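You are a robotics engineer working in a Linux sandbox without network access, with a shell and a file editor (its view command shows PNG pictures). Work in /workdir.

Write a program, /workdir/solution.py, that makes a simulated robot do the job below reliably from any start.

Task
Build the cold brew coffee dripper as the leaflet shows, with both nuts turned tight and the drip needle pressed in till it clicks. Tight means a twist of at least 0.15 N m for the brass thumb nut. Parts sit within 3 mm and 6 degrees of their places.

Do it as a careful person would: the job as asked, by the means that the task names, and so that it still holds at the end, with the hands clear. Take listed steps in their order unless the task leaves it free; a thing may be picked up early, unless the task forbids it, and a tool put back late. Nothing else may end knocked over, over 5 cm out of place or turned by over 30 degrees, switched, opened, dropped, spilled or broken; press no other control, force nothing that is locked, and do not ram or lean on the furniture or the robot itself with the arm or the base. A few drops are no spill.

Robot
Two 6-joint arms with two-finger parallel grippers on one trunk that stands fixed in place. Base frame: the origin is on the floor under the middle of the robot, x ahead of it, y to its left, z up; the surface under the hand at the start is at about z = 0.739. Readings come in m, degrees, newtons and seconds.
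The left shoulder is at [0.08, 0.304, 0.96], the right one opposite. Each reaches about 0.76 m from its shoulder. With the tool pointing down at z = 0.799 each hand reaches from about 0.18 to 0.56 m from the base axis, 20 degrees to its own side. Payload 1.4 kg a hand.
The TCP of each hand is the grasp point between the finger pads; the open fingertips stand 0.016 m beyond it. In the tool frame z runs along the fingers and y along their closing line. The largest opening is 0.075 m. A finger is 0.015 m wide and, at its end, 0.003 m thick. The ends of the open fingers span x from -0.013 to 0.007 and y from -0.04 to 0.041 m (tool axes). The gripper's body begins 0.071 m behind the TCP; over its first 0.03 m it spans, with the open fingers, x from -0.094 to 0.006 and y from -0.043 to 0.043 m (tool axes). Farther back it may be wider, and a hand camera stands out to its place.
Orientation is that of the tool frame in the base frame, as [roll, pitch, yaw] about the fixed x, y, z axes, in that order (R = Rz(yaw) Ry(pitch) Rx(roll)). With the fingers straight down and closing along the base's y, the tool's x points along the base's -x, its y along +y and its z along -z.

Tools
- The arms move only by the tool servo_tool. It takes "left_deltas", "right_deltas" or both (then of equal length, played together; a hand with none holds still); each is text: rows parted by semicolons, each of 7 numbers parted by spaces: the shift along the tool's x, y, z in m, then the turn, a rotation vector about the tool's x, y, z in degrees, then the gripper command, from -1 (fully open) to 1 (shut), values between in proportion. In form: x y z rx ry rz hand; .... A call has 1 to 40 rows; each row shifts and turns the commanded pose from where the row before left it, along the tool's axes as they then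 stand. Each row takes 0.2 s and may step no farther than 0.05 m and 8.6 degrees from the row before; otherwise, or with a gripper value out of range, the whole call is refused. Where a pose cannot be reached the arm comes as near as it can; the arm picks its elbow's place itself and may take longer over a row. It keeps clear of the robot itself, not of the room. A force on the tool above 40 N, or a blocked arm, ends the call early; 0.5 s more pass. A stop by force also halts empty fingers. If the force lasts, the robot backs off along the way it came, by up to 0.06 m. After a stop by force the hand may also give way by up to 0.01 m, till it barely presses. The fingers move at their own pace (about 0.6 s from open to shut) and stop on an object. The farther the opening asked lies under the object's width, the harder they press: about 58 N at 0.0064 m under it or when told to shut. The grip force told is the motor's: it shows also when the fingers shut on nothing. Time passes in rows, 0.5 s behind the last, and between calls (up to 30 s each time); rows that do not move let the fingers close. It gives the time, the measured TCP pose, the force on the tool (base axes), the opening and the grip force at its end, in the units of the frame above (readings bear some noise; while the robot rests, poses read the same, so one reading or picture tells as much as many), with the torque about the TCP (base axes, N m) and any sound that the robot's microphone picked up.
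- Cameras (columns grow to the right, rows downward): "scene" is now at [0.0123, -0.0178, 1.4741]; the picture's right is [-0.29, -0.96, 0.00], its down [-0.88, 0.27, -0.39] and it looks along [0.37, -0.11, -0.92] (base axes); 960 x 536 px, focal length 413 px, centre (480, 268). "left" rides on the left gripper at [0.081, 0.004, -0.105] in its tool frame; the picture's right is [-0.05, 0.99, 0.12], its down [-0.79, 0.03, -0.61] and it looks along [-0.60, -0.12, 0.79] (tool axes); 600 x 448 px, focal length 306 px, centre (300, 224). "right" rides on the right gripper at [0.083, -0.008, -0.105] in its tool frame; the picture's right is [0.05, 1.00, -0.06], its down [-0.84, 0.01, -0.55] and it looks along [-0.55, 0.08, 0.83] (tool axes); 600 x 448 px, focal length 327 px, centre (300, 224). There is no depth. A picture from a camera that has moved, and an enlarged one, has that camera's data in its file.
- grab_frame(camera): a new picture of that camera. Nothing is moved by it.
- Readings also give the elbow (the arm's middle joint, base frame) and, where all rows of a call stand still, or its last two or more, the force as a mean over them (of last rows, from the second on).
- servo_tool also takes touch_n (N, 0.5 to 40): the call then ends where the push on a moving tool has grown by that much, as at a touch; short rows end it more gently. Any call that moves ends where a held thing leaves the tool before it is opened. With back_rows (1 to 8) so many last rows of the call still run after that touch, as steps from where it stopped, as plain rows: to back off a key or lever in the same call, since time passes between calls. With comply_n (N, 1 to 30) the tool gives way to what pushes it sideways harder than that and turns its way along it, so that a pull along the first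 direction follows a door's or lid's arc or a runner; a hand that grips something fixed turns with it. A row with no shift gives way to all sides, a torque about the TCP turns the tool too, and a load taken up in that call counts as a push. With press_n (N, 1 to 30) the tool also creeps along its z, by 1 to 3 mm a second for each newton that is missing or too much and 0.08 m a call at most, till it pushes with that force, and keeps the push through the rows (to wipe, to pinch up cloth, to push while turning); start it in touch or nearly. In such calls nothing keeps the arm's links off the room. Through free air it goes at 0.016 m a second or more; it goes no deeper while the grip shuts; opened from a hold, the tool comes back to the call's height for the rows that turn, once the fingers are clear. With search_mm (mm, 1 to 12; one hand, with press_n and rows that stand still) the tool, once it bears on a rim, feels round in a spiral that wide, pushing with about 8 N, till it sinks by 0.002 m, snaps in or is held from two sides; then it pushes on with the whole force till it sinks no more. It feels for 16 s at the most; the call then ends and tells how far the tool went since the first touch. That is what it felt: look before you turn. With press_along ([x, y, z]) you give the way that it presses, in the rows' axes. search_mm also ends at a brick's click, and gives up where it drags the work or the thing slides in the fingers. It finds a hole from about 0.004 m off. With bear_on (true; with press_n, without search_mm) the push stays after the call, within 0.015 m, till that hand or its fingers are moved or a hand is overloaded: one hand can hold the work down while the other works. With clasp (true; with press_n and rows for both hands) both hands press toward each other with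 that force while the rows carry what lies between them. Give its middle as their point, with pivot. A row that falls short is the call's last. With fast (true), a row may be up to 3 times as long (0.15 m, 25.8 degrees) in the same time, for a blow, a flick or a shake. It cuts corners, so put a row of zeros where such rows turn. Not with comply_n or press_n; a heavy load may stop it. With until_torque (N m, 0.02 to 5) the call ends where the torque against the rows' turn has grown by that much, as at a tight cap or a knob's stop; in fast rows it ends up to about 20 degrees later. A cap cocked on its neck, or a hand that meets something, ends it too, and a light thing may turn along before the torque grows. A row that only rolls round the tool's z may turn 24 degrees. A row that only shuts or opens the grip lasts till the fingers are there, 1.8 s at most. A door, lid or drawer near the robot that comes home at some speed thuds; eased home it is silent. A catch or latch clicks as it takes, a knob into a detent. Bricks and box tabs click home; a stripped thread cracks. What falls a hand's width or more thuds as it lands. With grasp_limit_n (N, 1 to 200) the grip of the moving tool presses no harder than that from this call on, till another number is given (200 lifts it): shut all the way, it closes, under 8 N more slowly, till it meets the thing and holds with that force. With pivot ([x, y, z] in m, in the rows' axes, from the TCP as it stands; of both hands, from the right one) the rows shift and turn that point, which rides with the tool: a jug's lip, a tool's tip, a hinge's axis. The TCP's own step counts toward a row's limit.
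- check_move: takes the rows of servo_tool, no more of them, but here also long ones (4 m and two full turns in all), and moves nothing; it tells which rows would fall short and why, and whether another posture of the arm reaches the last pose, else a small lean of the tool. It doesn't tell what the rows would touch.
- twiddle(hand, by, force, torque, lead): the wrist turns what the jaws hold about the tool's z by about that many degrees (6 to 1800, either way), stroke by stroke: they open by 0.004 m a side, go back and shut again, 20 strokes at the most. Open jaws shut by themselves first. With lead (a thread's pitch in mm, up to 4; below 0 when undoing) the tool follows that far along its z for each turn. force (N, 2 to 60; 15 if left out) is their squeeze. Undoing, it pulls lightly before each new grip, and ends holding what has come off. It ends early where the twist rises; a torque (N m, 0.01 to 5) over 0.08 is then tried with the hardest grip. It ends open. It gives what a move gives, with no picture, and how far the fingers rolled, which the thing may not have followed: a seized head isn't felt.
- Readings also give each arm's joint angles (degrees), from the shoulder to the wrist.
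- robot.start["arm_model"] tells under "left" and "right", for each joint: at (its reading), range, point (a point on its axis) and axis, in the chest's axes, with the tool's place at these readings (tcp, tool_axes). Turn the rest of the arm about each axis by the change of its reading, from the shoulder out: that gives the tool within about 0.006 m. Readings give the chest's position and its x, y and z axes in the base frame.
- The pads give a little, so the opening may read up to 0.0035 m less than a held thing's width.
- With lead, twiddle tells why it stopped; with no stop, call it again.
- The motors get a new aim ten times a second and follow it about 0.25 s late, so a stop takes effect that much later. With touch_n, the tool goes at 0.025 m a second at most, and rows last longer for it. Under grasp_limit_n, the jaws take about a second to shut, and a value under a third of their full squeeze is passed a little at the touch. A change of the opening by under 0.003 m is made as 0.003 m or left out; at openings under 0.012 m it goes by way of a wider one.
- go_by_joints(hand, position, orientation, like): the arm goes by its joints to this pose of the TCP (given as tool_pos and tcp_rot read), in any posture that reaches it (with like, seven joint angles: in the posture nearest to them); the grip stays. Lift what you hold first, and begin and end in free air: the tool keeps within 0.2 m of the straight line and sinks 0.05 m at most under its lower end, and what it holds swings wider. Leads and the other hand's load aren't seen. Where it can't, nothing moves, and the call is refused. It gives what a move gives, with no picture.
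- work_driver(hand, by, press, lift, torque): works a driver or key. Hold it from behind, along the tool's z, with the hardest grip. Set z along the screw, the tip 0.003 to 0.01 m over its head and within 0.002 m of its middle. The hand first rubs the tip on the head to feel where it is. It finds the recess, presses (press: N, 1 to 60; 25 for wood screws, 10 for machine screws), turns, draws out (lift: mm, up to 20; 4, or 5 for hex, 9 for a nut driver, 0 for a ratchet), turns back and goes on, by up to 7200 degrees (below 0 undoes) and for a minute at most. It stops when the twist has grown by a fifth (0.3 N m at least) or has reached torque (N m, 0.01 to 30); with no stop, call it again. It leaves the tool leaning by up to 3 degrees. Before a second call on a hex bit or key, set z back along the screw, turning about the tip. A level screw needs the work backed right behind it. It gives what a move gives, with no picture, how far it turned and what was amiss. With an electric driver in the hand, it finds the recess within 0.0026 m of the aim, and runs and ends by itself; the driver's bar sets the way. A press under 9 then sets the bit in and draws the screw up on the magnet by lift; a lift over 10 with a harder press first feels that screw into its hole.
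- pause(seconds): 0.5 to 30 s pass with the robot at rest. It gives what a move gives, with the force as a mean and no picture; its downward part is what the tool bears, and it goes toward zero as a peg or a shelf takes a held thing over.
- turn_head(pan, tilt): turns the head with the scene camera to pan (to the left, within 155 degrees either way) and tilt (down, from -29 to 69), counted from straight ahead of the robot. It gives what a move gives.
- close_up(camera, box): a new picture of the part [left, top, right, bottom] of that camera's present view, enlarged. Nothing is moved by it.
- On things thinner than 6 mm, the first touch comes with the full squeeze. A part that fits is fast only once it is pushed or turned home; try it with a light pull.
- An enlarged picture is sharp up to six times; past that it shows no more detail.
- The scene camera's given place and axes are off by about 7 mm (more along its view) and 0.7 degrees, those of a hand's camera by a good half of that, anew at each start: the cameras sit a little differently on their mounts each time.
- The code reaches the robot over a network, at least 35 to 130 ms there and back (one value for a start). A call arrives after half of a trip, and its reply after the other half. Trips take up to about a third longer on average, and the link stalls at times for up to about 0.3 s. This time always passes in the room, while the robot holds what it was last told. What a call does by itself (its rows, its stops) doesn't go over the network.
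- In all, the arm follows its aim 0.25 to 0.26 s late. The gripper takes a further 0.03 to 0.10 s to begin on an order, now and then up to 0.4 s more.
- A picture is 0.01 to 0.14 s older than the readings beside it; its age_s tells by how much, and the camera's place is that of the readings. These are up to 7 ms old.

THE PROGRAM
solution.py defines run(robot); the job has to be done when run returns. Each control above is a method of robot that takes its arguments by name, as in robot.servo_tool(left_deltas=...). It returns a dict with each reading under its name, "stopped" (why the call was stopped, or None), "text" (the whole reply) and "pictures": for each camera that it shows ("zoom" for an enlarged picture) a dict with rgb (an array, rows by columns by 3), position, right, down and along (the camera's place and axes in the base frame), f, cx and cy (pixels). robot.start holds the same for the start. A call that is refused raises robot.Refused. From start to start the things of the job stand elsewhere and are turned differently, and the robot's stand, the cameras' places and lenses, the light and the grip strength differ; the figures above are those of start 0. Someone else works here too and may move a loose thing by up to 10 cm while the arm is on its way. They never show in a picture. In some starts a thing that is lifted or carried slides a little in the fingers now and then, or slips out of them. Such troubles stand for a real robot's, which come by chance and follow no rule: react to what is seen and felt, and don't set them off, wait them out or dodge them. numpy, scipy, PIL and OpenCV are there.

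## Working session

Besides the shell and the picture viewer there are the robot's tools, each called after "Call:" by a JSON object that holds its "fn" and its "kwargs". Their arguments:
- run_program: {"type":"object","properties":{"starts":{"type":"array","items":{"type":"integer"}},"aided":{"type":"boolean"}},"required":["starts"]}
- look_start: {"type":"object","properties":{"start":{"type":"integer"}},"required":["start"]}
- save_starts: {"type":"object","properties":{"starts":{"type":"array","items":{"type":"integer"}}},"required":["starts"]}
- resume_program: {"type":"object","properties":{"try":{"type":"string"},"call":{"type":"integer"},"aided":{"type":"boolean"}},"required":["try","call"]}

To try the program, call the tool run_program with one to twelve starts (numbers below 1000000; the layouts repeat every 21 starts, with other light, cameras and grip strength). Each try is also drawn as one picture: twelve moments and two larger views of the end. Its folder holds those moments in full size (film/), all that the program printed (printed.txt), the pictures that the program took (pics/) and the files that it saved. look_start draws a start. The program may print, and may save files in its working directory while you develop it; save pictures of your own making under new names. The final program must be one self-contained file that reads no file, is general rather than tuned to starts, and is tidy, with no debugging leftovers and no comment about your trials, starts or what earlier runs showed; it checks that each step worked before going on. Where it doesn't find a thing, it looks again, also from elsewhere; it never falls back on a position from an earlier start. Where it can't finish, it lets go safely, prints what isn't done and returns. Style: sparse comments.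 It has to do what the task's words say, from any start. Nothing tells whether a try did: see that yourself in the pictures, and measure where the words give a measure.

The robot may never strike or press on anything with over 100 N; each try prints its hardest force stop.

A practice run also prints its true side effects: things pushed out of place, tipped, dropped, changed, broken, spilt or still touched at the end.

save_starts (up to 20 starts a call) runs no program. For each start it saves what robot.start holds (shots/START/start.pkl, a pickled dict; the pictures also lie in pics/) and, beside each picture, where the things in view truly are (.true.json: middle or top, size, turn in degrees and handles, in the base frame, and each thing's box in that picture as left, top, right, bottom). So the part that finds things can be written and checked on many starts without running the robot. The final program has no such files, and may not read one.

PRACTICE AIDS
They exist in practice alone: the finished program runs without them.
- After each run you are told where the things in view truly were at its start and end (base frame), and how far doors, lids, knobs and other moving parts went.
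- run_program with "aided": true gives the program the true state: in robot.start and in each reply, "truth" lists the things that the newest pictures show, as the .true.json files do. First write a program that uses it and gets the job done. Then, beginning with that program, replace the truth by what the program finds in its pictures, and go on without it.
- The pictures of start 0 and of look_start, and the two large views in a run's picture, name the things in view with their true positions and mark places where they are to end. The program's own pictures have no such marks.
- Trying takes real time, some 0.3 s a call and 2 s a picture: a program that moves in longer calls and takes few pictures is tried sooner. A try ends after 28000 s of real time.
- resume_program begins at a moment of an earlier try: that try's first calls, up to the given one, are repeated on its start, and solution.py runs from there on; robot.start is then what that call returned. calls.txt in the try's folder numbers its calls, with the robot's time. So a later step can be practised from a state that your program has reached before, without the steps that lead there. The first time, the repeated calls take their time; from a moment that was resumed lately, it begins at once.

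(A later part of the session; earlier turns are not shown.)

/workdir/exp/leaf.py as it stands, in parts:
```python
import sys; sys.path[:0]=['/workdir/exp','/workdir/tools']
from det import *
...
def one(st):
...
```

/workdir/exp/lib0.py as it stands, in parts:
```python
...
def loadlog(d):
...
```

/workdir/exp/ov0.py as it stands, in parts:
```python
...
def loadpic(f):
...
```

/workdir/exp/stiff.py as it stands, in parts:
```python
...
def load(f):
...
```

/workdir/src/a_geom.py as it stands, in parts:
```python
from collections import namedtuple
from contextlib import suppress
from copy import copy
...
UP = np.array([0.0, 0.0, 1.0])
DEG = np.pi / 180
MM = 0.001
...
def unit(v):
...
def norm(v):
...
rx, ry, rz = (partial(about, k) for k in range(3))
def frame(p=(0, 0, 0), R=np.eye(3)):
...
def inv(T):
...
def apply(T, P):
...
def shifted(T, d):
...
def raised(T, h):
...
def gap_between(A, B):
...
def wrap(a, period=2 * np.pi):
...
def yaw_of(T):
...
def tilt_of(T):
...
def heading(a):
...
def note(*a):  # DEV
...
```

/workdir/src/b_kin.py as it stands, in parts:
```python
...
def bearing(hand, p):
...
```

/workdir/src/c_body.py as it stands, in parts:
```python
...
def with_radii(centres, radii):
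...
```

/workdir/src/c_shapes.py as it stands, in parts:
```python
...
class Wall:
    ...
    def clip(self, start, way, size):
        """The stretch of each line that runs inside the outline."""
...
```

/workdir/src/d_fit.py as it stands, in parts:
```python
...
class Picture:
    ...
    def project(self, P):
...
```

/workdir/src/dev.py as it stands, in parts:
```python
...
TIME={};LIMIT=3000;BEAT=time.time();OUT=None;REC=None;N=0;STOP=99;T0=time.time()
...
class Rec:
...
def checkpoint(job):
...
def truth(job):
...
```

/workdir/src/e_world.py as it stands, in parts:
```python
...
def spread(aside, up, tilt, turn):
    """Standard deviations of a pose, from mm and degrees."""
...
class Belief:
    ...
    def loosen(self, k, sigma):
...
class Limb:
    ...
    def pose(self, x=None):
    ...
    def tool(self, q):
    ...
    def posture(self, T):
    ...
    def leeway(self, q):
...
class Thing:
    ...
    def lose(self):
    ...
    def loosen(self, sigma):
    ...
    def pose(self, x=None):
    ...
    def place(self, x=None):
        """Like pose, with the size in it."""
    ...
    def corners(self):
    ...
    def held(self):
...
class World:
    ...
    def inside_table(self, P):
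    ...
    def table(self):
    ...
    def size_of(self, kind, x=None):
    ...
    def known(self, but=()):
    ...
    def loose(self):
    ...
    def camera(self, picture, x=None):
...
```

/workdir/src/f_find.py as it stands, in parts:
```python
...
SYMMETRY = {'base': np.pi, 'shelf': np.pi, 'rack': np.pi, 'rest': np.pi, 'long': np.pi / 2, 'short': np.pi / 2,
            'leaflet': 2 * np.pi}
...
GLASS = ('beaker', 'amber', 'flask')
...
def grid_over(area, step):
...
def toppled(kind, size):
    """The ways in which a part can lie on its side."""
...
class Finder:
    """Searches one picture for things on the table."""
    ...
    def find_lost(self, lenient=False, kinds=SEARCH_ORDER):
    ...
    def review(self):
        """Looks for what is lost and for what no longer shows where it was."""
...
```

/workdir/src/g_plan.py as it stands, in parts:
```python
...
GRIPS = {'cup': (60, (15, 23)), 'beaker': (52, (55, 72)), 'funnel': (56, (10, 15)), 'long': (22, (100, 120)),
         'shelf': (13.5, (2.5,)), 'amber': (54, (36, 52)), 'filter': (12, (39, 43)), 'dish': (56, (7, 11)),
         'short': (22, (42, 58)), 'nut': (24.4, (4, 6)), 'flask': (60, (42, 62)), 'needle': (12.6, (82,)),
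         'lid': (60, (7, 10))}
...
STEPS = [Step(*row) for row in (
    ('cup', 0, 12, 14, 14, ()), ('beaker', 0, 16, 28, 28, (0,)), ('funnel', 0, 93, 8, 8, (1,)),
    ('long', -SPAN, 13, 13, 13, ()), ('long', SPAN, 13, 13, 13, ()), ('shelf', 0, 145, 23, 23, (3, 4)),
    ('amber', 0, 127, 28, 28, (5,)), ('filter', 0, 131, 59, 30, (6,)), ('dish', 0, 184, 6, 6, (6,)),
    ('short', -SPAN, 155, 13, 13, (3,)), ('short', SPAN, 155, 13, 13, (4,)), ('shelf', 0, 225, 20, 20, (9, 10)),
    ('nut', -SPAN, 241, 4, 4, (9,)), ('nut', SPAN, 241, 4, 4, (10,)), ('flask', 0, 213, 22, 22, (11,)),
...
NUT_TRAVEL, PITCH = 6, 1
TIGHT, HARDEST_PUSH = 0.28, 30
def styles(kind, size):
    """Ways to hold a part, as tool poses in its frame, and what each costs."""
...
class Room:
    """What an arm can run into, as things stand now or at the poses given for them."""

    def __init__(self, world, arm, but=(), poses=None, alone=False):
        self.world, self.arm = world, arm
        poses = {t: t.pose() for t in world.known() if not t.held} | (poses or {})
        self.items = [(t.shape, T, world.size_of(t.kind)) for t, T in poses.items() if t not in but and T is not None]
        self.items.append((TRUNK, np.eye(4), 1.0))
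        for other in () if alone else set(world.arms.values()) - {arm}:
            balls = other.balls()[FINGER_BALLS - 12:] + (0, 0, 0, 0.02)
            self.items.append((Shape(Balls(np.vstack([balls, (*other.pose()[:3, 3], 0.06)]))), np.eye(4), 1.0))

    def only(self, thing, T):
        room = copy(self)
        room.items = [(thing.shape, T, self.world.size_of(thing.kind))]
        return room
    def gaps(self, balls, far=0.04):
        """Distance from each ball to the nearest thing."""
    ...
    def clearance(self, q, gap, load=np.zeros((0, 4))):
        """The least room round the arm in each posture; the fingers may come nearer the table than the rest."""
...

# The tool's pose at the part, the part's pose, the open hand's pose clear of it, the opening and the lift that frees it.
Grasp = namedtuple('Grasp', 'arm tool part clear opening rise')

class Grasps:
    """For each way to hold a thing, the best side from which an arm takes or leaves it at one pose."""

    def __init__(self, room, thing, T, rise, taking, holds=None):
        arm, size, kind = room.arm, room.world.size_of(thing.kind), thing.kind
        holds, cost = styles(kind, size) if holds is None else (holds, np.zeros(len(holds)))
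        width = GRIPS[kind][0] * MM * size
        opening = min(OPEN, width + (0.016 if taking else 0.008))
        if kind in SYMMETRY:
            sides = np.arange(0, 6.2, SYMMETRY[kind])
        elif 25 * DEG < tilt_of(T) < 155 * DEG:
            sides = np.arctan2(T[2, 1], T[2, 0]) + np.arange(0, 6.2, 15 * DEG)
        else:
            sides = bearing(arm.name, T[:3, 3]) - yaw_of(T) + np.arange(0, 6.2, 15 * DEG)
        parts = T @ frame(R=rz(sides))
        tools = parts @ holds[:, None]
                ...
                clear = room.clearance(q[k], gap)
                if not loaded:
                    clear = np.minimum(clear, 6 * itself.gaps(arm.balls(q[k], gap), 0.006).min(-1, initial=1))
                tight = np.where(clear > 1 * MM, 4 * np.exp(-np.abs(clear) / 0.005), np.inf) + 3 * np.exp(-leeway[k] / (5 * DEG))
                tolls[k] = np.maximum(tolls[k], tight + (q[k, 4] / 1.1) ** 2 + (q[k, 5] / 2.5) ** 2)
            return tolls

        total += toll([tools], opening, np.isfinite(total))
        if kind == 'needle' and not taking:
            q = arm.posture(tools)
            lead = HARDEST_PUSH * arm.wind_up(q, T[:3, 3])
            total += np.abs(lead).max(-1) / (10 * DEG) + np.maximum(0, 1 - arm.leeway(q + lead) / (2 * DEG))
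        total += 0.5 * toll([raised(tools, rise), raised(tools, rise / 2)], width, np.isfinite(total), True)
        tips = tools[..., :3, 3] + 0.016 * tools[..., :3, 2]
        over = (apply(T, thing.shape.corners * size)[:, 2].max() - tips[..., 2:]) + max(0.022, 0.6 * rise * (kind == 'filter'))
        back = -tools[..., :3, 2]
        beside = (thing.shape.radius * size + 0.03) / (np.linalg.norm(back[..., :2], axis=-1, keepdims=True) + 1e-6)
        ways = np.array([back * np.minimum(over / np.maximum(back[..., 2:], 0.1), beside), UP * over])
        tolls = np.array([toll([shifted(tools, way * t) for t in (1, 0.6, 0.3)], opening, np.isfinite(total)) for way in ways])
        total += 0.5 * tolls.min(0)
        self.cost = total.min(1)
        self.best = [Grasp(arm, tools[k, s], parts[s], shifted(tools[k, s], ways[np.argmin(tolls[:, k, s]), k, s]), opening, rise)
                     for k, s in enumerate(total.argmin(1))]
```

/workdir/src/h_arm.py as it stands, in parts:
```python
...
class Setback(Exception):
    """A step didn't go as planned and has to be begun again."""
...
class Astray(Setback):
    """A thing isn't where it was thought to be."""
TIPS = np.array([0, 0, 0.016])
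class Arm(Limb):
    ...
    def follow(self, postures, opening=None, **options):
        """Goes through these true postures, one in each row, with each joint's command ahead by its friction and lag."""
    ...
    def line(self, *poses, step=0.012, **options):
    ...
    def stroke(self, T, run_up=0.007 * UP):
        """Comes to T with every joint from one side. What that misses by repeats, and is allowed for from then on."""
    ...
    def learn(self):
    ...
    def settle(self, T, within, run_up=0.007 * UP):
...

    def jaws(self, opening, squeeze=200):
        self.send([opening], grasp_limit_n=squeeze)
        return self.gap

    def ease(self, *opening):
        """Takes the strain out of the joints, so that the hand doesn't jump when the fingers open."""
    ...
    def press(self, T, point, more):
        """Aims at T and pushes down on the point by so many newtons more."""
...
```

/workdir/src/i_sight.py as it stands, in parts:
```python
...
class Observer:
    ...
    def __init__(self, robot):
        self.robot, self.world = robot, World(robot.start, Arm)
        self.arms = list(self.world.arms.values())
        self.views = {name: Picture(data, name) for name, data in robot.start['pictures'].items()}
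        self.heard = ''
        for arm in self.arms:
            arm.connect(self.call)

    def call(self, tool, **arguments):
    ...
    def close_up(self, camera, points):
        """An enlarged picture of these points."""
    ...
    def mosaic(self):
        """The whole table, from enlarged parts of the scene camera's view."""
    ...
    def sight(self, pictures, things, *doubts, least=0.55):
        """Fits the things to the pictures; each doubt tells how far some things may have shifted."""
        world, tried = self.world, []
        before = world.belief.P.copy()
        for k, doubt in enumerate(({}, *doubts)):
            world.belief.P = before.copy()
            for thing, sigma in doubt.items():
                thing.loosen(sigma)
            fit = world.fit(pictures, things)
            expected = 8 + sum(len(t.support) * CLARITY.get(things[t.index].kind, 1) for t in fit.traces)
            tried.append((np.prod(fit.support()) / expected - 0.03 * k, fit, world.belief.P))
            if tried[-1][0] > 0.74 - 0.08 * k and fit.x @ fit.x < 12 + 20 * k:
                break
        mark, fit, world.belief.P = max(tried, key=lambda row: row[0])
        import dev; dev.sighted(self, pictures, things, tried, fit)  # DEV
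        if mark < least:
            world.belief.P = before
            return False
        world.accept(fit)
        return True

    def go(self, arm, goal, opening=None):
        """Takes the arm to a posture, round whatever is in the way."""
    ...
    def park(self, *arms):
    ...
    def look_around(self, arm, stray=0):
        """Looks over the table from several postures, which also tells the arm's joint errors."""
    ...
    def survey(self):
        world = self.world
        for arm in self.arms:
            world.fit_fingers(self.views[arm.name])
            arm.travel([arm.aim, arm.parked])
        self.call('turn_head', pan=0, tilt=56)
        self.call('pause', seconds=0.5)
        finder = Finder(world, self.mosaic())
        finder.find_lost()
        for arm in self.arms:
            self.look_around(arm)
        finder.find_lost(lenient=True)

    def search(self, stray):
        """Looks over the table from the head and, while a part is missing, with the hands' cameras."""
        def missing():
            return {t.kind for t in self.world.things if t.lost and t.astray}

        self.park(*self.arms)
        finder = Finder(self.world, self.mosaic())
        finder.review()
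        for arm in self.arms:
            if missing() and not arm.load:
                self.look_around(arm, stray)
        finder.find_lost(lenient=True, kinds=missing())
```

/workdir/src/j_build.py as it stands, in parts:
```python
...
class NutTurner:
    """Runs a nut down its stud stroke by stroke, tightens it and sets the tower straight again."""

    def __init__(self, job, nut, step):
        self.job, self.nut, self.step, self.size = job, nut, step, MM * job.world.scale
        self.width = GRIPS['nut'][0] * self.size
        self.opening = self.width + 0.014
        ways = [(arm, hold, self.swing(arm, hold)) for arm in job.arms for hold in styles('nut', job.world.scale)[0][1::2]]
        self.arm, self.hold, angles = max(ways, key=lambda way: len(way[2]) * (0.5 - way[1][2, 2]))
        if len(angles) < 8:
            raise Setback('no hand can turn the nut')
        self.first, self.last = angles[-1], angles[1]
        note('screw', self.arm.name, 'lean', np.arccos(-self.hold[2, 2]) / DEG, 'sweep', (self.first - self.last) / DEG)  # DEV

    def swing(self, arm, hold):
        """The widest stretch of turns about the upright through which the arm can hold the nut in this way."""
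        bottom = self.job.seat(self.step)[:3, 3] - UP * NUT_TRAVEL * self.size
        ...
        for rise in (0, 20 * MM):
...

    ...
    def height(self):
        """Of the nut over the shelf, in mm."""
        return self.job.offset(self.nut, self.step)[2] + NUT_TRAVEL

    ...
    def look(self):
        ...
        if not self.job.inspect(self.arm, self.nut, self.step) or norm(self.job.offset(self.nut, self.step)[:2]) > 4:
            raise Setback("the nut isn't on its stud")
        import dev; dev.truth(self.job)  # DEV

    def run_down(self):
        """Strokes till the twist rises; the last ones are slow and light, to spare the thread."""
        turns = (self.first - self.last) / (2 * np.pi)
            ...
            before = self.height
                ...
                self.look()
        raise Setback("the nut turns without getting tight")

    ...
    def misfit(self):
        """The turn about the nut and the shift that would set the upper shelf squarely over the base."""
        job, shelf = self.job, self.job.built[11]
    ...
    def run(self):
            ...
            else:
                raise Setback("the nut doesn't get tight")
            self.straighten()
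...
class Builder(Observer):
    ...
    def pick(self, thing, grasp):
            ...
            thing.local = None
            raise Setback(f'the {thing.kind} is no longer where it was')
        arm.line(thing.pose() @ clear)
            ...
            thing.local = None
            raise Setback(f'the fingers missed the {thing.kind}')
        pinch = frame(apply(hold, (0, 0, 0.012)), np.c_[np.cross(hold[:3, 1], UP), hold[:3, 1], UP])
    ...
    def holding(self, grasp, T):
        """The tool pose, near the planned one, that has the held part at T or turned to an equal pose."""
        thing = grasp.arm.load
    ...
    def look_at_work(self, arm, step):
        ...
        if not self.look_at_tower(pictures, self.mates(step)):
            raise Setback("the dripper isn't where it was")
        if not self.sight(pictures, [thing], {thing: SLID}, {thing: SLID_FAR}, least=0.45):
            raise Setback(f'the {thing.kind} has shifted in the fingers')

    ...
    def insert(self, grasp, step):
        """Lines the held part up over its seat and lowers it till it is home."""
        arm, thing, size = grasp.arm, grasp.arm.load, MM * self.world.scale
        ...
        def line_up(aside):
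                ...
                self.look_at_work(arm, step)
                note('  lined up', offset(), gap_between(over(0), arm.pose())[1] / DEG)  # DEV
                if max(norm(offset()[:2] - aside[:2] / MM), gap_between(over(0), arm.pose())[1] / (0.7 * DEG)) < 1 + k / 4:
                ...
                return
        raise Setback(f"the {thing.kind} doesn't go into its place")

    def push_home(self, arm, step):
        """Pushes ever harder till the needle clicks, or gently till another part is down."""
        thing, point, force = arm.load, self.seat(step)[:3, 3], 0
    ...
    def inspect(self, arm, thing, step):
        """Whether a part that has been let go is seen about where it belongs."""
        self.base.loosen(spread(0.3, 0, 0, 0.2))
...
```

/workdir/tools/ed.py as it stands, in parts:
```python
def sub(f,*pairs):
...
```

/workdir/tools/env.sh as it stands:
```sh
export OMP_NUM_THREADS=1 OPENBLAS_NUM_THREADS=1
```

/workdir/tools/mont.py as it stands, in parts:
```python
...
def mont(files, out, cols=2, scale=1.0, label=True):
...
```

View /workdir/start0/pics/000_scene.png

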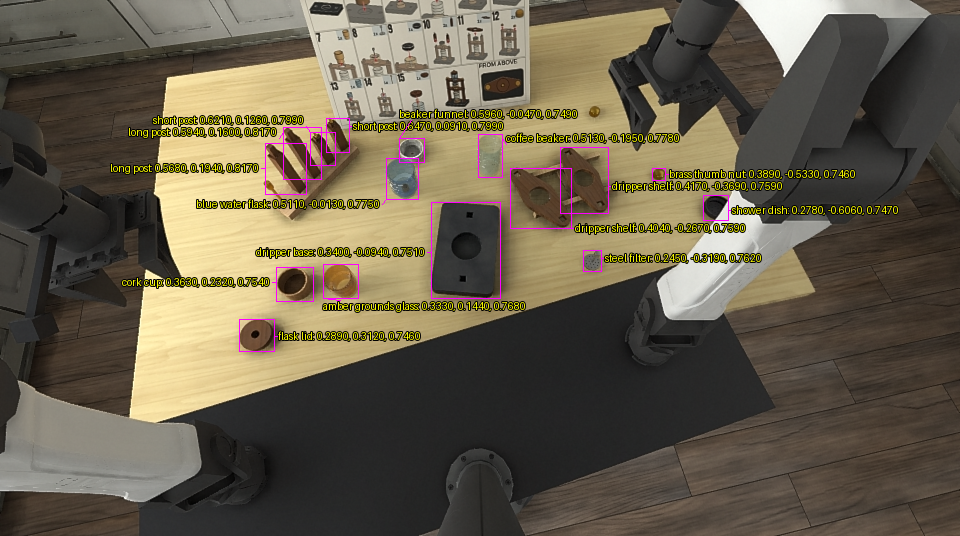

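```bash
cd /workdir && cp src/j_build.py tools/old/j_build_v1.py && python - <<'EOF'
import sys; sys.path.insert(0,'tools')
from ed import *
sub('src/a_geom.py',("from contextlib import suppress","from contextlib import contextmanager, suppress"))
sub('src/g_plan.py',
("""# The tool's pose at the part, the part's pose, the open hand's pose clear of it, the opening and the lift that frees it.
Grasp = namedtuple('Grasp', 'arm tool part clear opening rise')""",
"""# The tool's pose at the part, the part's pose, the open hand's pose clear of it, the opening, the lift that frees the
# part, and whether this is where the part belongs.
Grasp = namedtuple('Grasp', 'arm tool part clear opening rise home')"""),
("def __init__(self, room, thing, T, rise, taking, holds=None):","def __init__(self, room, thing, T, rise, home=False, holds=None):"),
("(0.016 if taking else 0.008)","(0.008 if home else 0.016)"),
("if kind == 'needle' and not taking:","if kind == 'needle' and home:"),
("""        self.best = [Grasp(arm, tools[k, s], parts[s], shifted(tools[k, s], ways[np.argmin(tolls[:, k, s]), k, s]), opening, rise)
                     for k, s in enumerate(total.argmin(1))]""",
"""        clear = shifted(tools, np.where((tolls[0] <= tolls[1])[..., None], *ways))
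        self.best = [Grasp(arm, tools[k, s], parts[s], clear[k, s], opening, rise, home) for k, s in enumerate(total.argmin(1))]"""))
sub('src/h_arm.py',
("""    def jaws(self, opening, squeeze=200):""",
'''    @contextmanager
    def way_back(self):
        """If the work inside fails, takes the hand straight back to where that began."""
        start = self.tool(self.aim)
        try:
            yield
        except Setback:
            with suppress(Setback):
                self.ease()
                self.line(start, step=0.008)
            raise

    def jaws(self, opening, squeeze=200):'''))
sub('src/i_sight.py',
("        self.heard = ''\n","        self.heard, self.setbacks = '', 0\n"),
("        if mark < least:\n","        if mark < least - 0.03 * min(self.setbacks, 5):\n"),
("""        finder.find_lost(lenient=True)

    def search(self, stray):""","""        finder.find_lost(lenient=True)
        unseen = [t for t in world.things if t.lost and t.kind not in FITTINGS]
        for thing in unseen:
            thing.lose()
        if unseen:
            self.search()

    def search(self):"""),
("self.look_around(arm, stray)\n        finder","self.look_around(arm, min(6 * self.setbacks + 4, 22))\n        finder"))
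EOF
cat > src/j_choose.py <<'EOF'
from i_sight import *


# ---------------------------------------------------------------- choosing what to move where

LIFT = 0.016


class Planner(Observer):
    def __init__(self, robot):
        super().__init__(robot)
        self.base, self.built = self.world.one('base'), []

    @property
    def step(self):
        return STEPS[len(self.built)]

    @property
    def mates(self):
        return [self.built[k] for k in self.step.on] or [self.base]

    @property
    def seat(self):
        """Where the part of this step belongs, going by the parts that take it."""
        step, mates = self.step, self.mates
        T = self.base.pose() @ frame(np.array([step.x, 0, step.z]) * MM * self.world.scale)
        if step.on:
            tops = [apply(t.place(), UP * t.shape.height) for t in mates]
            T[:2, 3] = np.mean(tops, 0)[:2]
            if len(mates) == 2:
                T[:3, :3] = rz(np.arctan2(*(tops[1] - tops[0])[1::-1]))
            elif step.kind == 'short':
                T[:3, :3] = rz(yaw_of(mates[0].pose()))
        return T

    @property
    def headroom(self):
        return (self.step.entry * self.world.scale + 14) * MM

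    def offset(self, thing):
        """How far the part is from the seat, in mm at nominal size."""
        return (thing.position - self.seat[:3, 3]) / MM / self.world.scale

    def grasps(self, thing, T, rise, home=False, without=()):
        return [Grasps(Room(self.world, arm, [thing, *without], alone=True), thing, T, rise, home) for arm in self.arms]

    def takings(self, thing, without=()):
        rise = self.headroom if thing.parent else {'long': 0.024, 'needle': 0.026}.get(thing.kind, LIFT)
        return self.grasps(thing, thing.pose(), rise, without=without)

    def free_spots(self, thing, radius, elbow_room):
        """Places on the table, the handiest first."""
        world = self.world
        grid = grid_over([(0.26, -0.56), (0.54, 0.56)], 0.035) + UP * world.table
        free = Room(world, self.arms[0], [thing], alone=True).gaps(with_radii(grid + UP * 0.012, 0.0), 0.2)
        free = np.minimum(free, world.inside_table(grid)) - radius
        appeal = np.minimum(free, elbow_room) - 0.15 * np.linalg.norm(grid[:, :2] - (0.38, 0), axis=1) - (free < 0.012)
        while appeal.max() > -0.5:
            spot = grid[np.argmax(appeal)]
            appeal[np.linalg.norm(grid - spot, axis=1) < 0.08] = -1
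            yield spot

    def rests(self, thing, elbow_room=0.06):
        """Poses in which a part can be left on the table: upright if it stands firmly, and lying if it has toppled."""
        kind, shape = thing.kind, thing.shape
        if kind not in ('long', 'needle'):
            stances = turns(frame(), SYMMETRY.get(kind, 0.1), 46 * DEG)
            yield from islice((shifted(T, p) for p in self.free_spots(thing, shape.radius, elbow_room) for T in stances), 12)
        for stance in toppled(kind, self.world.scale)[:int(tilt_of(thing.pose()) > 45 * DEG)]:
            for p in islice(self.free_spots(thing, shape.reach, elbow_room), 3):
                yield from (shifted(T, p) for T in turns(stance, 2 * np.pi, 61 * DEG))

    def stops(self, thing):
        """The grasps at the seat and at places on the way, each with what it costs to go on from there."""
        leavings = self.grasps(thing, self.seat, self.headroom, True)
        through = np.array([g.cost for g in leavings])
        yield leavings, 0
        for T in self.rests(thing):
            leavings = self.grasps(thing, T, LIFT)
            costs = np.array([g.cost for g in leavings])
            onward = np.min(costs + through) + 2
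            through = np.minimum(through, costs + onward)
            yield leavings, onward

    def plan(self, things, stops):
        """The cheapest way to bring one of the things to one of the stops: the thing and its two grasps."""
        takings = {thing: self.takings(thing) for thing in things}
        best, enough = (np.inf,), min(g.cost.min() for pair in takings.values() for g in pair)
        for rank, (leavings, onward) in enumerate(stops if np.isfinite(enough) else ()):
            for thing in things:
                for taking, leaving in zip(takings[thing], leavings):
                    whim = self.world.rng.uniform(0, 1.5 * max(0, self.setbacks - 1), len(taking.cost))
                    cost = taking.cost + leaving.cost + onward + whim
                    k = np.argmin(cost)
                    if cost[k] < best[0]:
                        best = (cost[k], thing, taking.best[k], leaving.best[k])
            enough += 1 if rank else 6 + min(12, *(g.cost.min() for g in leavings))
            if best[0] <= enough:
                break
        note('plan', things[0].kind, best[0], *([best[2].arm.name, 'lean', np.arccos(-best[2].tool[2, 2]) / DEG, np.arccos(-best[3].tool[2, 2]) / DEG, 'home' if best[3].home else best[3].part[:3, 2:].T] if len(best) > 1 else []))  # DEV
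        return best[1:]

    def plan_room(self, thing):
        """A plan to set aside a part that keeps the hands from this one or from its seat."""
        def cost(without):
            ends = self.takings(thing, without), self.grasps(thing, self.seat, self.headroom, True, without)
            return [min(g.cost.min() for g in end) for end in ends]

        spot = (thing.middle, self.seat[:3, 3])[np.argmax(cost(()))]
        others = [t for t in self.world.loose() if t.kind in GRIPS and t is not thing]
        others = sorted(others, key=lambda t: norm((t.middle - spot)[:2]) - t.shape.height / 2)[:5]
        for count in (1, 2, 3):
            groups = {group: sum(cost(group)) for group in combinations(others, count)}
            for group in sorted((g for g in groups if groups[g] < 30), key=groups.get):
                plans = [self.plan([t], ((self.grasps(t, T, LIFT), 0) for T in self.rests(t, 0.13))) for t in group]
                if any(plans) and not any(t.kind in ('long', 'needle') for t in group):
                    return max(plans, key=len)
        return ()

    def plan_leaving(self, arm, reluctance):
        """How the held part can be left as it now sits in the fingers: in its seat, or else on the table."""
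        thing, room = arm.load, Room(self.world, arm, alone=True)
        hold = np.array([inv(thing.pose()) @ arm.pose()])
        ways = [(6 + k / 2, Grasps(room, thing, T, LIFT, holds=hold)) for k, T in enumerate(self.rests(thing))]
        if thing.kind == self.step.kind and not self.base.lost:
            ways.append((reluctance, Grasps(room, thing, self.seat, self.headroom, True, hold)))
        extra, grasps = min(ways, key=lambda way: way[0] + way[1].cost[0])
        note('leaving', thing.kind, extra + grasps.cost[0], grasps.best[0].home)  # DEV
        if not np.isfinite(grasps.cost[0]):
            raise Setback(f'there is no way to put the {thing.kind} down')
        return grasps.best[0]
EOF
cat > src/k_build.py <<'EOF'
from j_choose import *


# ---------------------------------------------------------------- building

NUDGED, MOVED, SWAYED = spread(1.5, 0, 0, 1), spread(6, 0, 0, 4), spread(3, 0.5, 1, 2)
# How far a part may sit off in the fingers: across the pads, along the closing line and along its own axis.
PINCHED = np.array([1.2 * MM, 0.4 * MM, 1.2 * MM, 0.01, 0.02, 0.01])
SLID = np.array([3 * MM, 0.3 * MM, 3 * MM, 0.02, 0.07, 0.02])


class NutTurner:
    """Runs a nut down its stud stroke by stroke, tightens it and sets the tower straight again."""

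    def __init__(self, job, nut):
        self.job, self.nut, self.size = job, nut, MM * job.world.scale
        self.width = GRIPS['nut'][0] * self.size
        self.opening = self.width + 0.014
        holds = [hold for hold in styles('nut', job.world.scale)[0][1::2] if hold[2, 2] < -0.3]
        ways = [(arm, hold, self.swing(arm, hold)) for arm in job.arms for hold in holds]
        self.arm, self.hold, angles = max(ways, key=lambda way: len(way[2]) * (0.5 - way[1][2, 2]))
        if len(angles) < 8:
            raise Setback('no hand can turn the nut')
        self.first, self.last = angles[-1], angles[1]
        note('screw', self.arm.name, 'lean', np.arccos(-self.hold[2, 2]) / DEG, 'sweep', (self.first - self.last) / DEG)  # DEV

    def swing(self, arm, hold):
        """The widest stretch of turns about the upright through which the arm can hold the nut in this way."""
        bottom = self.job.seat[:3, 3] - UP * NUT_TRAVEL * self.size
        angles = bearing(arm.name, bottom) + np.arange(-120, 121, 4) * DEG
        room, free = Room(self.job.world, arm, [self.nut], alone=True), True
        for rise in (0, 20 * MM):
            q = arm.posture(frame(bottom + UP * rise) @ frame(R=rz(angles)) @ hold)
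            free &= (arm.leeway(q) > 2.5 * DEG) & (room.clearance(q, self.opening) > 1 * MM + rise / 4)
        return max(np.split(angles, np.flatnonzero(~free)), key=len)[1:]

    @property
    def height(self):
        """Of the nut over the shelf, in mm."""
        return self.job.offset(self.nut)[2] + NUT_TRAVEL

    def at(self, angle):
        lower = self.height - np.clip(self.height - 2.5, 0, NUT_TRAVEL)
        return frame(self.nut.position - UP * lower * self.size) @ frame(R=rz(angle)) @ self.hold

    @property
    def angle(self):
        middle = (self.first + self.last) / 2
        return middle + wrap(yaw_of(self.arm.tool(self.arm.aim) @ inv(self.hold)) - middle)

    def sweep(self, end, opening, pace=16 * DEG, **options):
        rows = np.arange(2 + int(abs(end - self.angle) / pace))
        speed = np.minimum(np.minimum(rows, rows[::-1]) + 0.6, 2)
        angles = self.angle + (end - self.angle) * np.cumsum(speed) / speed.sum()
        self.arm.follow(self.arm.posture(self.at(angles)), opening, fast=True, **options)

    def turn(self, angle, shift=0):
        T = self.arm.tool(self.arm.aim)
        axis = (T @ inv(self.hold))[:3, 3]
        self.arm.line(frame(axis + shift, rz(angle)) @ shifted(T, -axis), step=0.004)

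    def look(self):
        self.nut.loosen(spread(0.2, 0.5, 0, 0))
        self.job.inspect(self.arm, self.nut, spread(0.7, 2, 0, 0))
        import dev; dev.truth(self.job)  # DEV

    def run_down(self):
        """Strokes till the twist rises; the last ones are slow and light, to spare the thread."""
        turns = (self.first - self.last) / (2 * np.pi)
        for _ in range(int((max(self.height, 0) / PITCH + 3) / turns)):
            before = self.height
            try:
                if before > 1.2:
                    self.sweep(self.last, self.width - 2.2 * MM, until_torque=0.16)
                else:
                    self.sweep(self.last, 0, 9 * DEG, until_torque=0.12, grasp_limit_n=12)
            except Stopped:
                return
            note('  stroke', before, self.arm.torque, self.arm.gap / MM, (apply(self.arm.pose(), TIPS) - apply(self.at(self.last), TIPS)) / MM)  # DEV
            if self.arm.gap < self.width / 2:
                return
            self.nut.local = raised(self.nut.local, -min(PITCH * turns, before) * MM)
            self.sweep(self.first, self.opening)
            if before > 2.5 >= self.height:
                self.arm.line(self.at(self.first))
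                self.look()
        raise Setback('the nut turns without getting tight')

    def tighten(self):
        gap = self.arm.jaws(0, 30)
        if gap < self.width / 2:
            self.nut.lose()
            raise Astray("the nut isn't on its stud")
        for _ in range(12 if gap > self.width - 3 * MM else 0):
            self.turn(-1.2 * DEG)
            note('  tighten', self.arm.twisting, self.arm.torque, yaw_of(self.arm.read) / DEG)  # DEV
            if self.arm.twisting > TIGHT:
                return True
        return False

    def misfit(self):
        """The turn about the nut and the shift that would set the upper shelf squarely over the base."""
        job, shelf = self.job, [t for t in self.job.built if t.kind == 'shelf'][-1]
        job.sight(job.pictures(self.arm, shelf.corners), [shelf], {shelf: SWAYED}, {shelf: 3 * SWAYED})
        turn = wrap(yaw_of(job.base.pose()) - yaw_of(shelf.pose()), np.pi)
        along = job.base.pose()[:3, 0] * job.step.x * self.size
        shift = (job.base.position + along - shelf.position - rz(-turn) @ along) * (1, 1, 0)
        import dev; note('  misfit', turn / DEG, shift / MM); dev.truth(job)  # DEV
        return turn, shift

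    def straighten(self):
        for _ in range(3):
            self.arm.ease()
            self.job.built[11].loosen(SWAYED / 2)
            turn, shift = self.misfit()
            if abs(turn) < 0.8 * DEG and norm(shift) < 2 * MM:
                return
            self.turn(turn, shift * (norm(shift) > 2 * MM))
            note('  back', self.arm.twisting, self.arm.torque)  # DEV

    def run(self):
        job, arm = self.job, self.arm
        job.park(*set(job.arms) - {arm})
        job.go(arm, arm.posture(raised(self.at(self.first), 0.016)), self.opening)
        try:
            for _ in range(4):
                self.look()
                arm.settle(self.at(self.first), 1.5 * MM)
                self.run_down()
                if self.tighten():
                    break
                arm.ease(self.opening)
                self.sweep(self.first, self.opening)
            else:
                raise Setback("the nut doesn't get tight")
            self.straighten()
        finally:
            arm.ease(self.opening)
            arm.line(raised(arm.tool(arm.aim), 0.018))
        self.look()
        self.misfit()  # DEV
        if self.height > 3:
            raise Setback('the nut has jammed over the shelf')


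class Builder(Planner):
    @property
    def clicked(self):
        return 'click' in self.heard or 'snap' in self.heard

    def pick(self, thing, grasp):
        arm, before = grasp.arm, thing.pose()
        hold, clear = inv(before) @ grasp.tool, inv(before) @ grasp.clear
        turning = spread(1, 1, 1, thing.kind in SYMMETRY or tilt_of(before) > 25 * DEG) > 0
        self.park(*set(self.arms) - {arm})
        self.go(arm, arm.posture(grasp.clear), grasp.opening)
        thing.loosen(NUDGED / 3 * turning)
        if not self.sight(self.pictures(arm, thing.corners), [thing], {thing: MOVED * turning}):
            thing.lose()
            raise Astray(f'the {thing.kind} is no longer where it was')
        if np.max(np.divide(gap_between(before, thing.pose()), (0.012, 6 * DEG))) > 1:
            raise Astray(f'the {thing.kind} has been moved')
        arm.line(thing.pose() @ clear)
        with arm.way_back():
            arm.settle(thing.pose() @ hold, 1.4 * MM, 0.007 * unit((grasp.clear - grasp.tool)[:3, 3]))
            gap, width = arm.jaws(0), GRIPS[thing.kind][0] * MM * self.world.scale
            note(' gap', gap / MM, width / MM, (inv(thing.pose() @ hold) @ arm.pose())[:3, 3] / MM)  # DEV
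            if abs(gap + 1 * MM - width) > 4 * MM:
                thing.lose()
                arm.jaws(grasp.opening)
                raise Astray(f'the fingers missed the {thing.kind}')
        thing.put(arm, inv(hold), PINCHED, frame(apply(hold, (0, 0, 0.012)), np.c_[np.cross(hold[:3, 1], UP), hold[:3, 1], UP]))
        arm.load = thing
        arm.line(raised(arm.tool(arm.aim), grasp.rise), step=0.008)

    def holding(self, grasp, T):
        """The tool pose, near the planned one, that has the held part at T or turned to an equal pose."""
        thing = grasp.arm.load
        in_hand = inv(grasp.arm.pose()) @ thing.pose()
        yaw = yaw_of(inv(T) @ grasp.tool @ in_hand)
        if thing.kind in SYMMETRY:
            yaw -= wrap(yaw, SYMMETRY[thing.kind])
        return T @ frame(R=rz(yaw)) @ inv(in_hand)

    def look_at_tower(self, pictures):
        others = [t for t in [self.base] + self.built if t.kind not in (*GLASS, 'filter', 'nut') and t not in self.mates]
        things = self.mates + sorted(others, key=lambda t: -t.corners[:, 2].max() - 0.03 * (t.kind == 'shelf'))[:4]
        swayed = [t for t in things if t is not self.base]
        return self.sight(pictures, things, {self.base: NUDGED} | dict.fromkeys(swayed, SWAYED / 3),
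                          {self.base: MOVED} | dict.fromkeys(swayed, SWAYED))

    def look_at_load(self, pictures, thing):
        if not self.sight(pictures, [thing], {thing: SLID}, {thing: 3 * SLID}, least=0.45):
            raise Setback(f"the {thing.kind} isn't seen in the fingers")

    def look_at_work(self, arm):
        thing, entry = arm.load, raised(self.seat, self.step.snug * MM)
        pictures = self.pictures(arm, np.vstack([thing.corners, apply(entry, 1.2 * thing.shape.corners * (1, 1, -0.2)),
                                                 apply(entry, SHAPES['lid'].corners * (1.6, 1.6, -1.6))]))
        if not self.look_at_tower(pictures):
            raise Astray("the dripper isn't where it was")
        self.look_at_load(pictures, thing)

    def inspect(self, arm, thing, *doubts):
        """Whether a part that has been let go is seen about where it belongs."""
        self.base.loosen(NUDGED / 5)
        pictures = self.pictures(arm, np.vstack([t.corners for t in [thing] + self.mates]))
        self.look_at_tower(pictures)
        seen = self.sight(pictures, [thing], *[{thing: doubt} for doubt in doubts], least=0.45)
        note('  seated', seen, self.offset(thing), tilt_of(thing.pose()) / DEG)  # DEV
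        return seen

    def sits(self, thing):
        if thing.kind == 'needle':
            return self.clicked
        foot = apply(thing.place(), thing.shape.corners * (1, 1, 0))
        return norm(self.offset(thing)[:2]) < 5 and foot[:, 2].max() - self.seat[2, 3] < 4.5 * MM

    def insert(self, grasp):
        """Lines the held part up over its seat and lowers it till it is home."""
        arm, thing, step, size = grasp.arm, grasp.arm.load, self.step, MM * self.world.scale
        offset = partial(self.offset, thing)

        def over(height, aside=0):
            return shifted(self.holding(grasp, raised(self.seat, height * size)), aside)

        def line_up(aside):
            for k in range(4):
                arm.stroke(over(step.snug + 4.5, aside))
                self.look_at_work(arm)
                note('  lined up', offset(), gap_between(over(0), arm.pose())[1] / DEG)  # DEV
                if max(norm(offset()[:2] - aside[:2] / MM), gap_between(over(0), arm.pose())[1] / (0.7 * DEG)) < 1 + k / 4:
                    return
                arm.learn()

        def lower(aside):
            for height in (*np.arange(step.snug - 3.5, 1, -7), *[-1.5] * (step.kind != 'needle')):
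                arm.line(over(height, aside), step=0.002)
                note('  down', height, offset(), arm.force)  # DEV
                if offset()[2] > height + 2.8 or norm(offset()[:2] - aside[:2] / MM) > 3.5:
                    break
            return offset()[2] < min(step.snug - 2, 8)

        def home():
            return self.clicked if step.kind == 'needle' else offset()[2] < 2.5

        def push_home():
            """Pushes ever harder till the needle clicks, or gently till another part is down."""
            for _ in range({'needle': 12, 'shelf': 1}.get(step.kind, 3)):
                if home() or norm(offset()[:2]) > 8 or abs(arm.force[2]) > HARDEST_PUSH:
                    break
                arm.press(over(offset()[2] - 1), self.seat[:3, 3], 4)
                note('  pressed', offset(), arm.force, arm.trim / DEG)  # DEV
            return home()

        self.look_at_work(arm)
        if np.max(np.divide(gap_between(over(0), grasp.tool), (0.015, 5 * DEG))) > 1:
            raise Setback(f'the {thing.kind} has shifted in the fingers')
        arm.line(over(max(offset()[2], step.entry + 8)))
        with arm.way_back():
            for attempt in range(6):
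                aside = 1.3 * MM * (attempt > 1) * heading(2.4 * (attempt + self.setbacks))
                line_up(aside)
                self.heard = ''
                if lower(aside) and push_home():
                    return
                arm.ease()
            raise Setback(f"the {thing.kind} doesn't go into its place")

    def set_down(self, grasp):
        arm, thing = grasp.arm, grasp.arm.load
        with suppress(Setback):
            self.look_at_load(self.pictures(arm, thing.corners), thing)
        with arm.way_back():
            arm.line(*[self.holding(grasp, raised(grasp.part, height)) for height in (0.008, -0.001)], step=0.004)

    def leave(self, arm, T, home):
        """Has the arm's load stand at T, turned about its own axis as it was held."""
        thing, arm.load = arm.load, None
        T = T @ frame(R=rz(yaw_of(inv(T) @ thing.pose())))
        if home:
            local = inv(self.base.pose()) @ T
            thing.put(self.base, frame(local[:3, 3] / self.world.scale, local[:3, :3]), spread(0.4, 0.4, 0.2, 1))
        else:
            thing.lay(T, spread(2, 0, 0, 1))

    def deliver(self, grasp):
        arm, thing = grasp.arm, grasp.arm.load
        self.go(arm, arm.posture(raised(grasp.tool, grasp.rise)))
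        (self.insert if grasp.home else self.set_down)(grasp)
        self.leave(arm, self.seat if grasp.home else grasp.part, grasp.home)
        arm.ease(grasp.opening)
        arm.line(shifted(arm.tool(arm.aim), (grasp.clear - grasp.tool)[:3, 3]))
        if grasp.home and not self.inspect(arm, thing, spread(1.5, 2.5, 2, 2), spread(3, 7, 6, 4)):
            self.look_elsewhere(thing)

    def look_elsewhere(self, thing):
        """A part that was felt going home but doesn't show there counts as in its seat unless the table shows it."""
        local = thing.local
        self.park(*self.arms)
        thing.lose()
        Finder(self.world, self.mosaic()).review()
        if thing.lost:
            thing.put(self.base, local, SWAYED / 3)

    def advance(self):
        """Takes the next action of the present step."""
        things = [t for t in self.world.all(self.step.kind) if t not in self.built]
        there = [t for t in things if t.parent is self.base]
        loaded = [arm for arm in self.arms if arm.load]
        if self.base.lost or all(t.lost for t in things):
            raise Astray(f"the {'base' if self.base.lost else self.step.kind} isn't to be seen")
        if loaded:
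            self.deliver(self.plan_leaving(loaded[0], 2.5 * self.setbacks))
        elif there and self.sits(there[0]):
            if self.step.kind == 'nut':
                NutTurner(self, there[0]).run()
            self.built.append(there[0])
        else:
            self.fetch(there or [t for t in things if not t.lost])

    def fetch(self, things):
        plan = self.plan(things, self.stops(things[0])) or self.plan_room(things[0])
        if not plan:
            raise Setback(f'the {self.step.kind} is out of reach')
        thing, taking, leaving = plan
        self.pick(thing, taking)
        self.deliver(leaving)

    def recover(self, setback):
        """Finds out how things stand after a setback."""
        self.call('pause', seconds=1)
        for arm in self.arms:
            thing = arm.load
            if thing and arm.gap < 3 * MM:
                fell_in = thing.kind == self.step.kind and norm(self.offset(thing)[:2]) < 12
                self.leave(arm, self.seat, True)
                if not (fell_in and self.inspect(arm, thing, spread(1.5, 2.5, 2, 2), spread(4, 12, 10, 4))):
                    thing.lose()
        if isinstance(setback, Astray) or not any(arm.load for arm in self.arms):
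            self.search()

    def do_step(self):
        step, setback, self.setbacks, self.heard = self.step, None, 0, ''
        import dev; dev.checkpoint(self)  # DEV
        for _ in range(16):
            try:
                if setback:
                    self.recover(setback)
                    setback = None
                self.advance()
            except Setback as error:
                note('SETBACK', repr(error))  # DEV
                setback, self.setbacks = error, self.setbacks + 1
            if step in STEPS[:len(self.built)]:
                return
        raise setback or Setback(f"the {step.kind} doesn't get to its place")

    def stand_back(self):
        """Puts down whatever is held and takes both hands away from the work."""
        for arm in self.arms * 2:
            with suppress(Setback):
                if arm.load:
                    self.deliver(self.plan_leaving(arm, 100))
                self.park(arm)


def run(robot):
    import dev; robot = dev.Rec(robot)  # DEV
    job = Builder(robot)
    try:
        job.survey()
        for _ in STEPS:
            job.do_step()
        print('The dripper is built.')
    except Setback as setback:
        print(f'Stopped, as {setback}. Not done:', ', '.join(step.kind for step in STEPS[len(job.built):]))
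    job.stand_back()
    import dev; dev.final(job)  # DEV
EOF
rm src/j_build.py
python - <<'EOF'
import sys; sys.path.insert(0,'/workdir/tools')
from ed import *
sub('src/g_plan.py',
('''    """What an arm can run into, as things stand now or at the poses given for them."""

    def __init__(self, world, arm, but=(), poses=None, alone=False):
        self.world, self.arm = world, arm
        poses = {t: t.pose() for t in world.known() if not t.held} | (poses or {})
        self.items = [(t.shape, T, world.size_of(t.kind)) for t, T in poses.items() if t not in but and T is not None]
''','''    """What an arm can run into."""

    def __init__(self, world, arm, but=(), alone=False):
        self.world, self.arm = world, arm
        self.items = [(t.shape, t.pose(), world.size_of(t.kind)) for t in world.known(but) if not t.held]
'''))
EOF
cat >> src/dev.py <<'EOF'
def final(job):
    note('== final',len(job.built),'real %.0f'%(time.time()-T0),'cpu %.0f'%time.process_time(),{k:round(v) for k,v in TIME.items()})
    if REC and not job.base.lost:
        import numpy as np
        p=job.close_up('scene',np.vstack([t.corners for t in [job.base]+job.built]));cv2.imwrite('final.jpg',p.rgb[...,::-1]);truth(job)
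EOF
cat exp/leaf.py; ls pics | head -80; cat runs/028_start2/printed.txt | head -50; ls runs/028_start2
```

```text
import sys; sys.path[:0]=['/workdir/exp','/workdir/tools']
from det import *
import glob,f_find
Finder.find_lost=lambda s,l,f=Finder.find_lost:f(s,l,('base','leaflet','shelf'))
def one(st):
    w,p=survey(glob.glob(f'runs/01[012]_start{st}')[0],False);g=w.one('rest');p.F.lenient=True;LEAST_MARK['rest']=.3;M=[]
    for s in (.92,.96,1,1.04,1.08,1.12):
        w.own_sizes['rest']=s;g.local=None;p.F.find_rest(g);M.append((round(float(g.marks[0]),2),s))
    w.own_sizes['rest']=max(M)[1];g.local=None;p.F.find_rest(g)
    print('#',st,'leaflet %.3f'%(w.own_sizes['leaflet']*.44),w.one('leaflet').position[:2],'s %.2f'%w.scale,[m for m,_ in M],max(M),flush=True)
    A=inv(w.camera(p))@g.place();im=p.rgb.copy();tr=Trace(p,0,0,g.shape,A,w.blockers(p))
    for u in p.project(apply(A,tr.edges[:,:3])): cv2.circle(im,tuple(u.astype(int).tolist()),1,(255,0,0),-1)
    u,v=p.project(apply(A,g.shape.middle)).astype(int)
    im=cv2.resize(np.pad(im,((200,200),(200,200),(0,0)))[v:v+400,u:u+400,::-1],(330,330),interpolation=cv2.INTER_AREA)
    return cv2.putText(im,str(st),(3,320),0,.6,(0,0,255),2)
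if __name__=='__main__':
    from multiprocessing import Pool
    with Pool(2) as P: I=P.map(one,range(105,126),1)
    I=I[::2]+[I[1]]
    cv2.imwrite('/tmp/m.png',np.vstack([np.hstack(I[k:k+4]) for k in (0,4,8)]))
a.png
b.png
c.png
d.png
det_105.png
det_106.png
det_107.png
det_108.png
det_109.png
det_110.png
det_111.png
det_112.png
det_113.png
det_114.png
det_115.png
det_116.png
det_117.png
det_118.png
det_119.png
det_120.png
det_121.png
det_122.png
det_123.png
det_124.png
det_125.png
m.png
m0.png
m1.png
m2.png
m3.png
calls.txt
film
film.png
log.pkl
ov
ov_001.jpg
ov_002.jpg
ov_003.jpg
ov_004.jpg
ov_005.jpg
ov_006.jpg
ov_007.jpg
ov_008.jpg
ov_009.jpg
ov_010.jpg
ov_011.jpg
ov_012.jpg
ov_013.jpg
ov_014.jpg
ov_015.jpg
ov_016.jpg
ov_017.jpg
ov_018.jpg
ov_019.jpg
pics
printed.txt
say.txt
solution.py
state_333.pkl
state_359.pkl
```

```bash
cd /workdir && . tools/env.sh && cat > exp/leaf2.py <<'EOF'
import sys; sys.path[:0]=['/workdir/exp','/workdir/tools']
from det import *
import glob
I=[]
for st in range(105,126):
    d=glob.glob(f'runs/01[012]_start{st}')[0];w=pickle.load(open(f'tools/world_{st%21}.pkl','rb'))
    r=[r for n,name,kw,r in loadlog(d) if name=='grab_frame'][0];p=Picture(loadpic(r['file']),'scene');l=w.one('leaflet')
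    A=inv(w.camera(p))@l.place();uv=p.project(apply(A,np.array([(156,226,274),(156,-226,274),(-2,-226,0),(-2,226,0)])*MM))
    H=cv2.getPerspectiveTransform(np.float32(uv),np.float32([(0,0),(380,0),(380,260),(0,260)]))
    I.append(cv2.warpPerspective(p.rgb,H,(380,260),flags=cv2.INTER_CUBIC))
mont(I[:16],'pics/a.png',4)
EOF
timeout 100 python exp/leaf2.py
```

```text
(no output)
```

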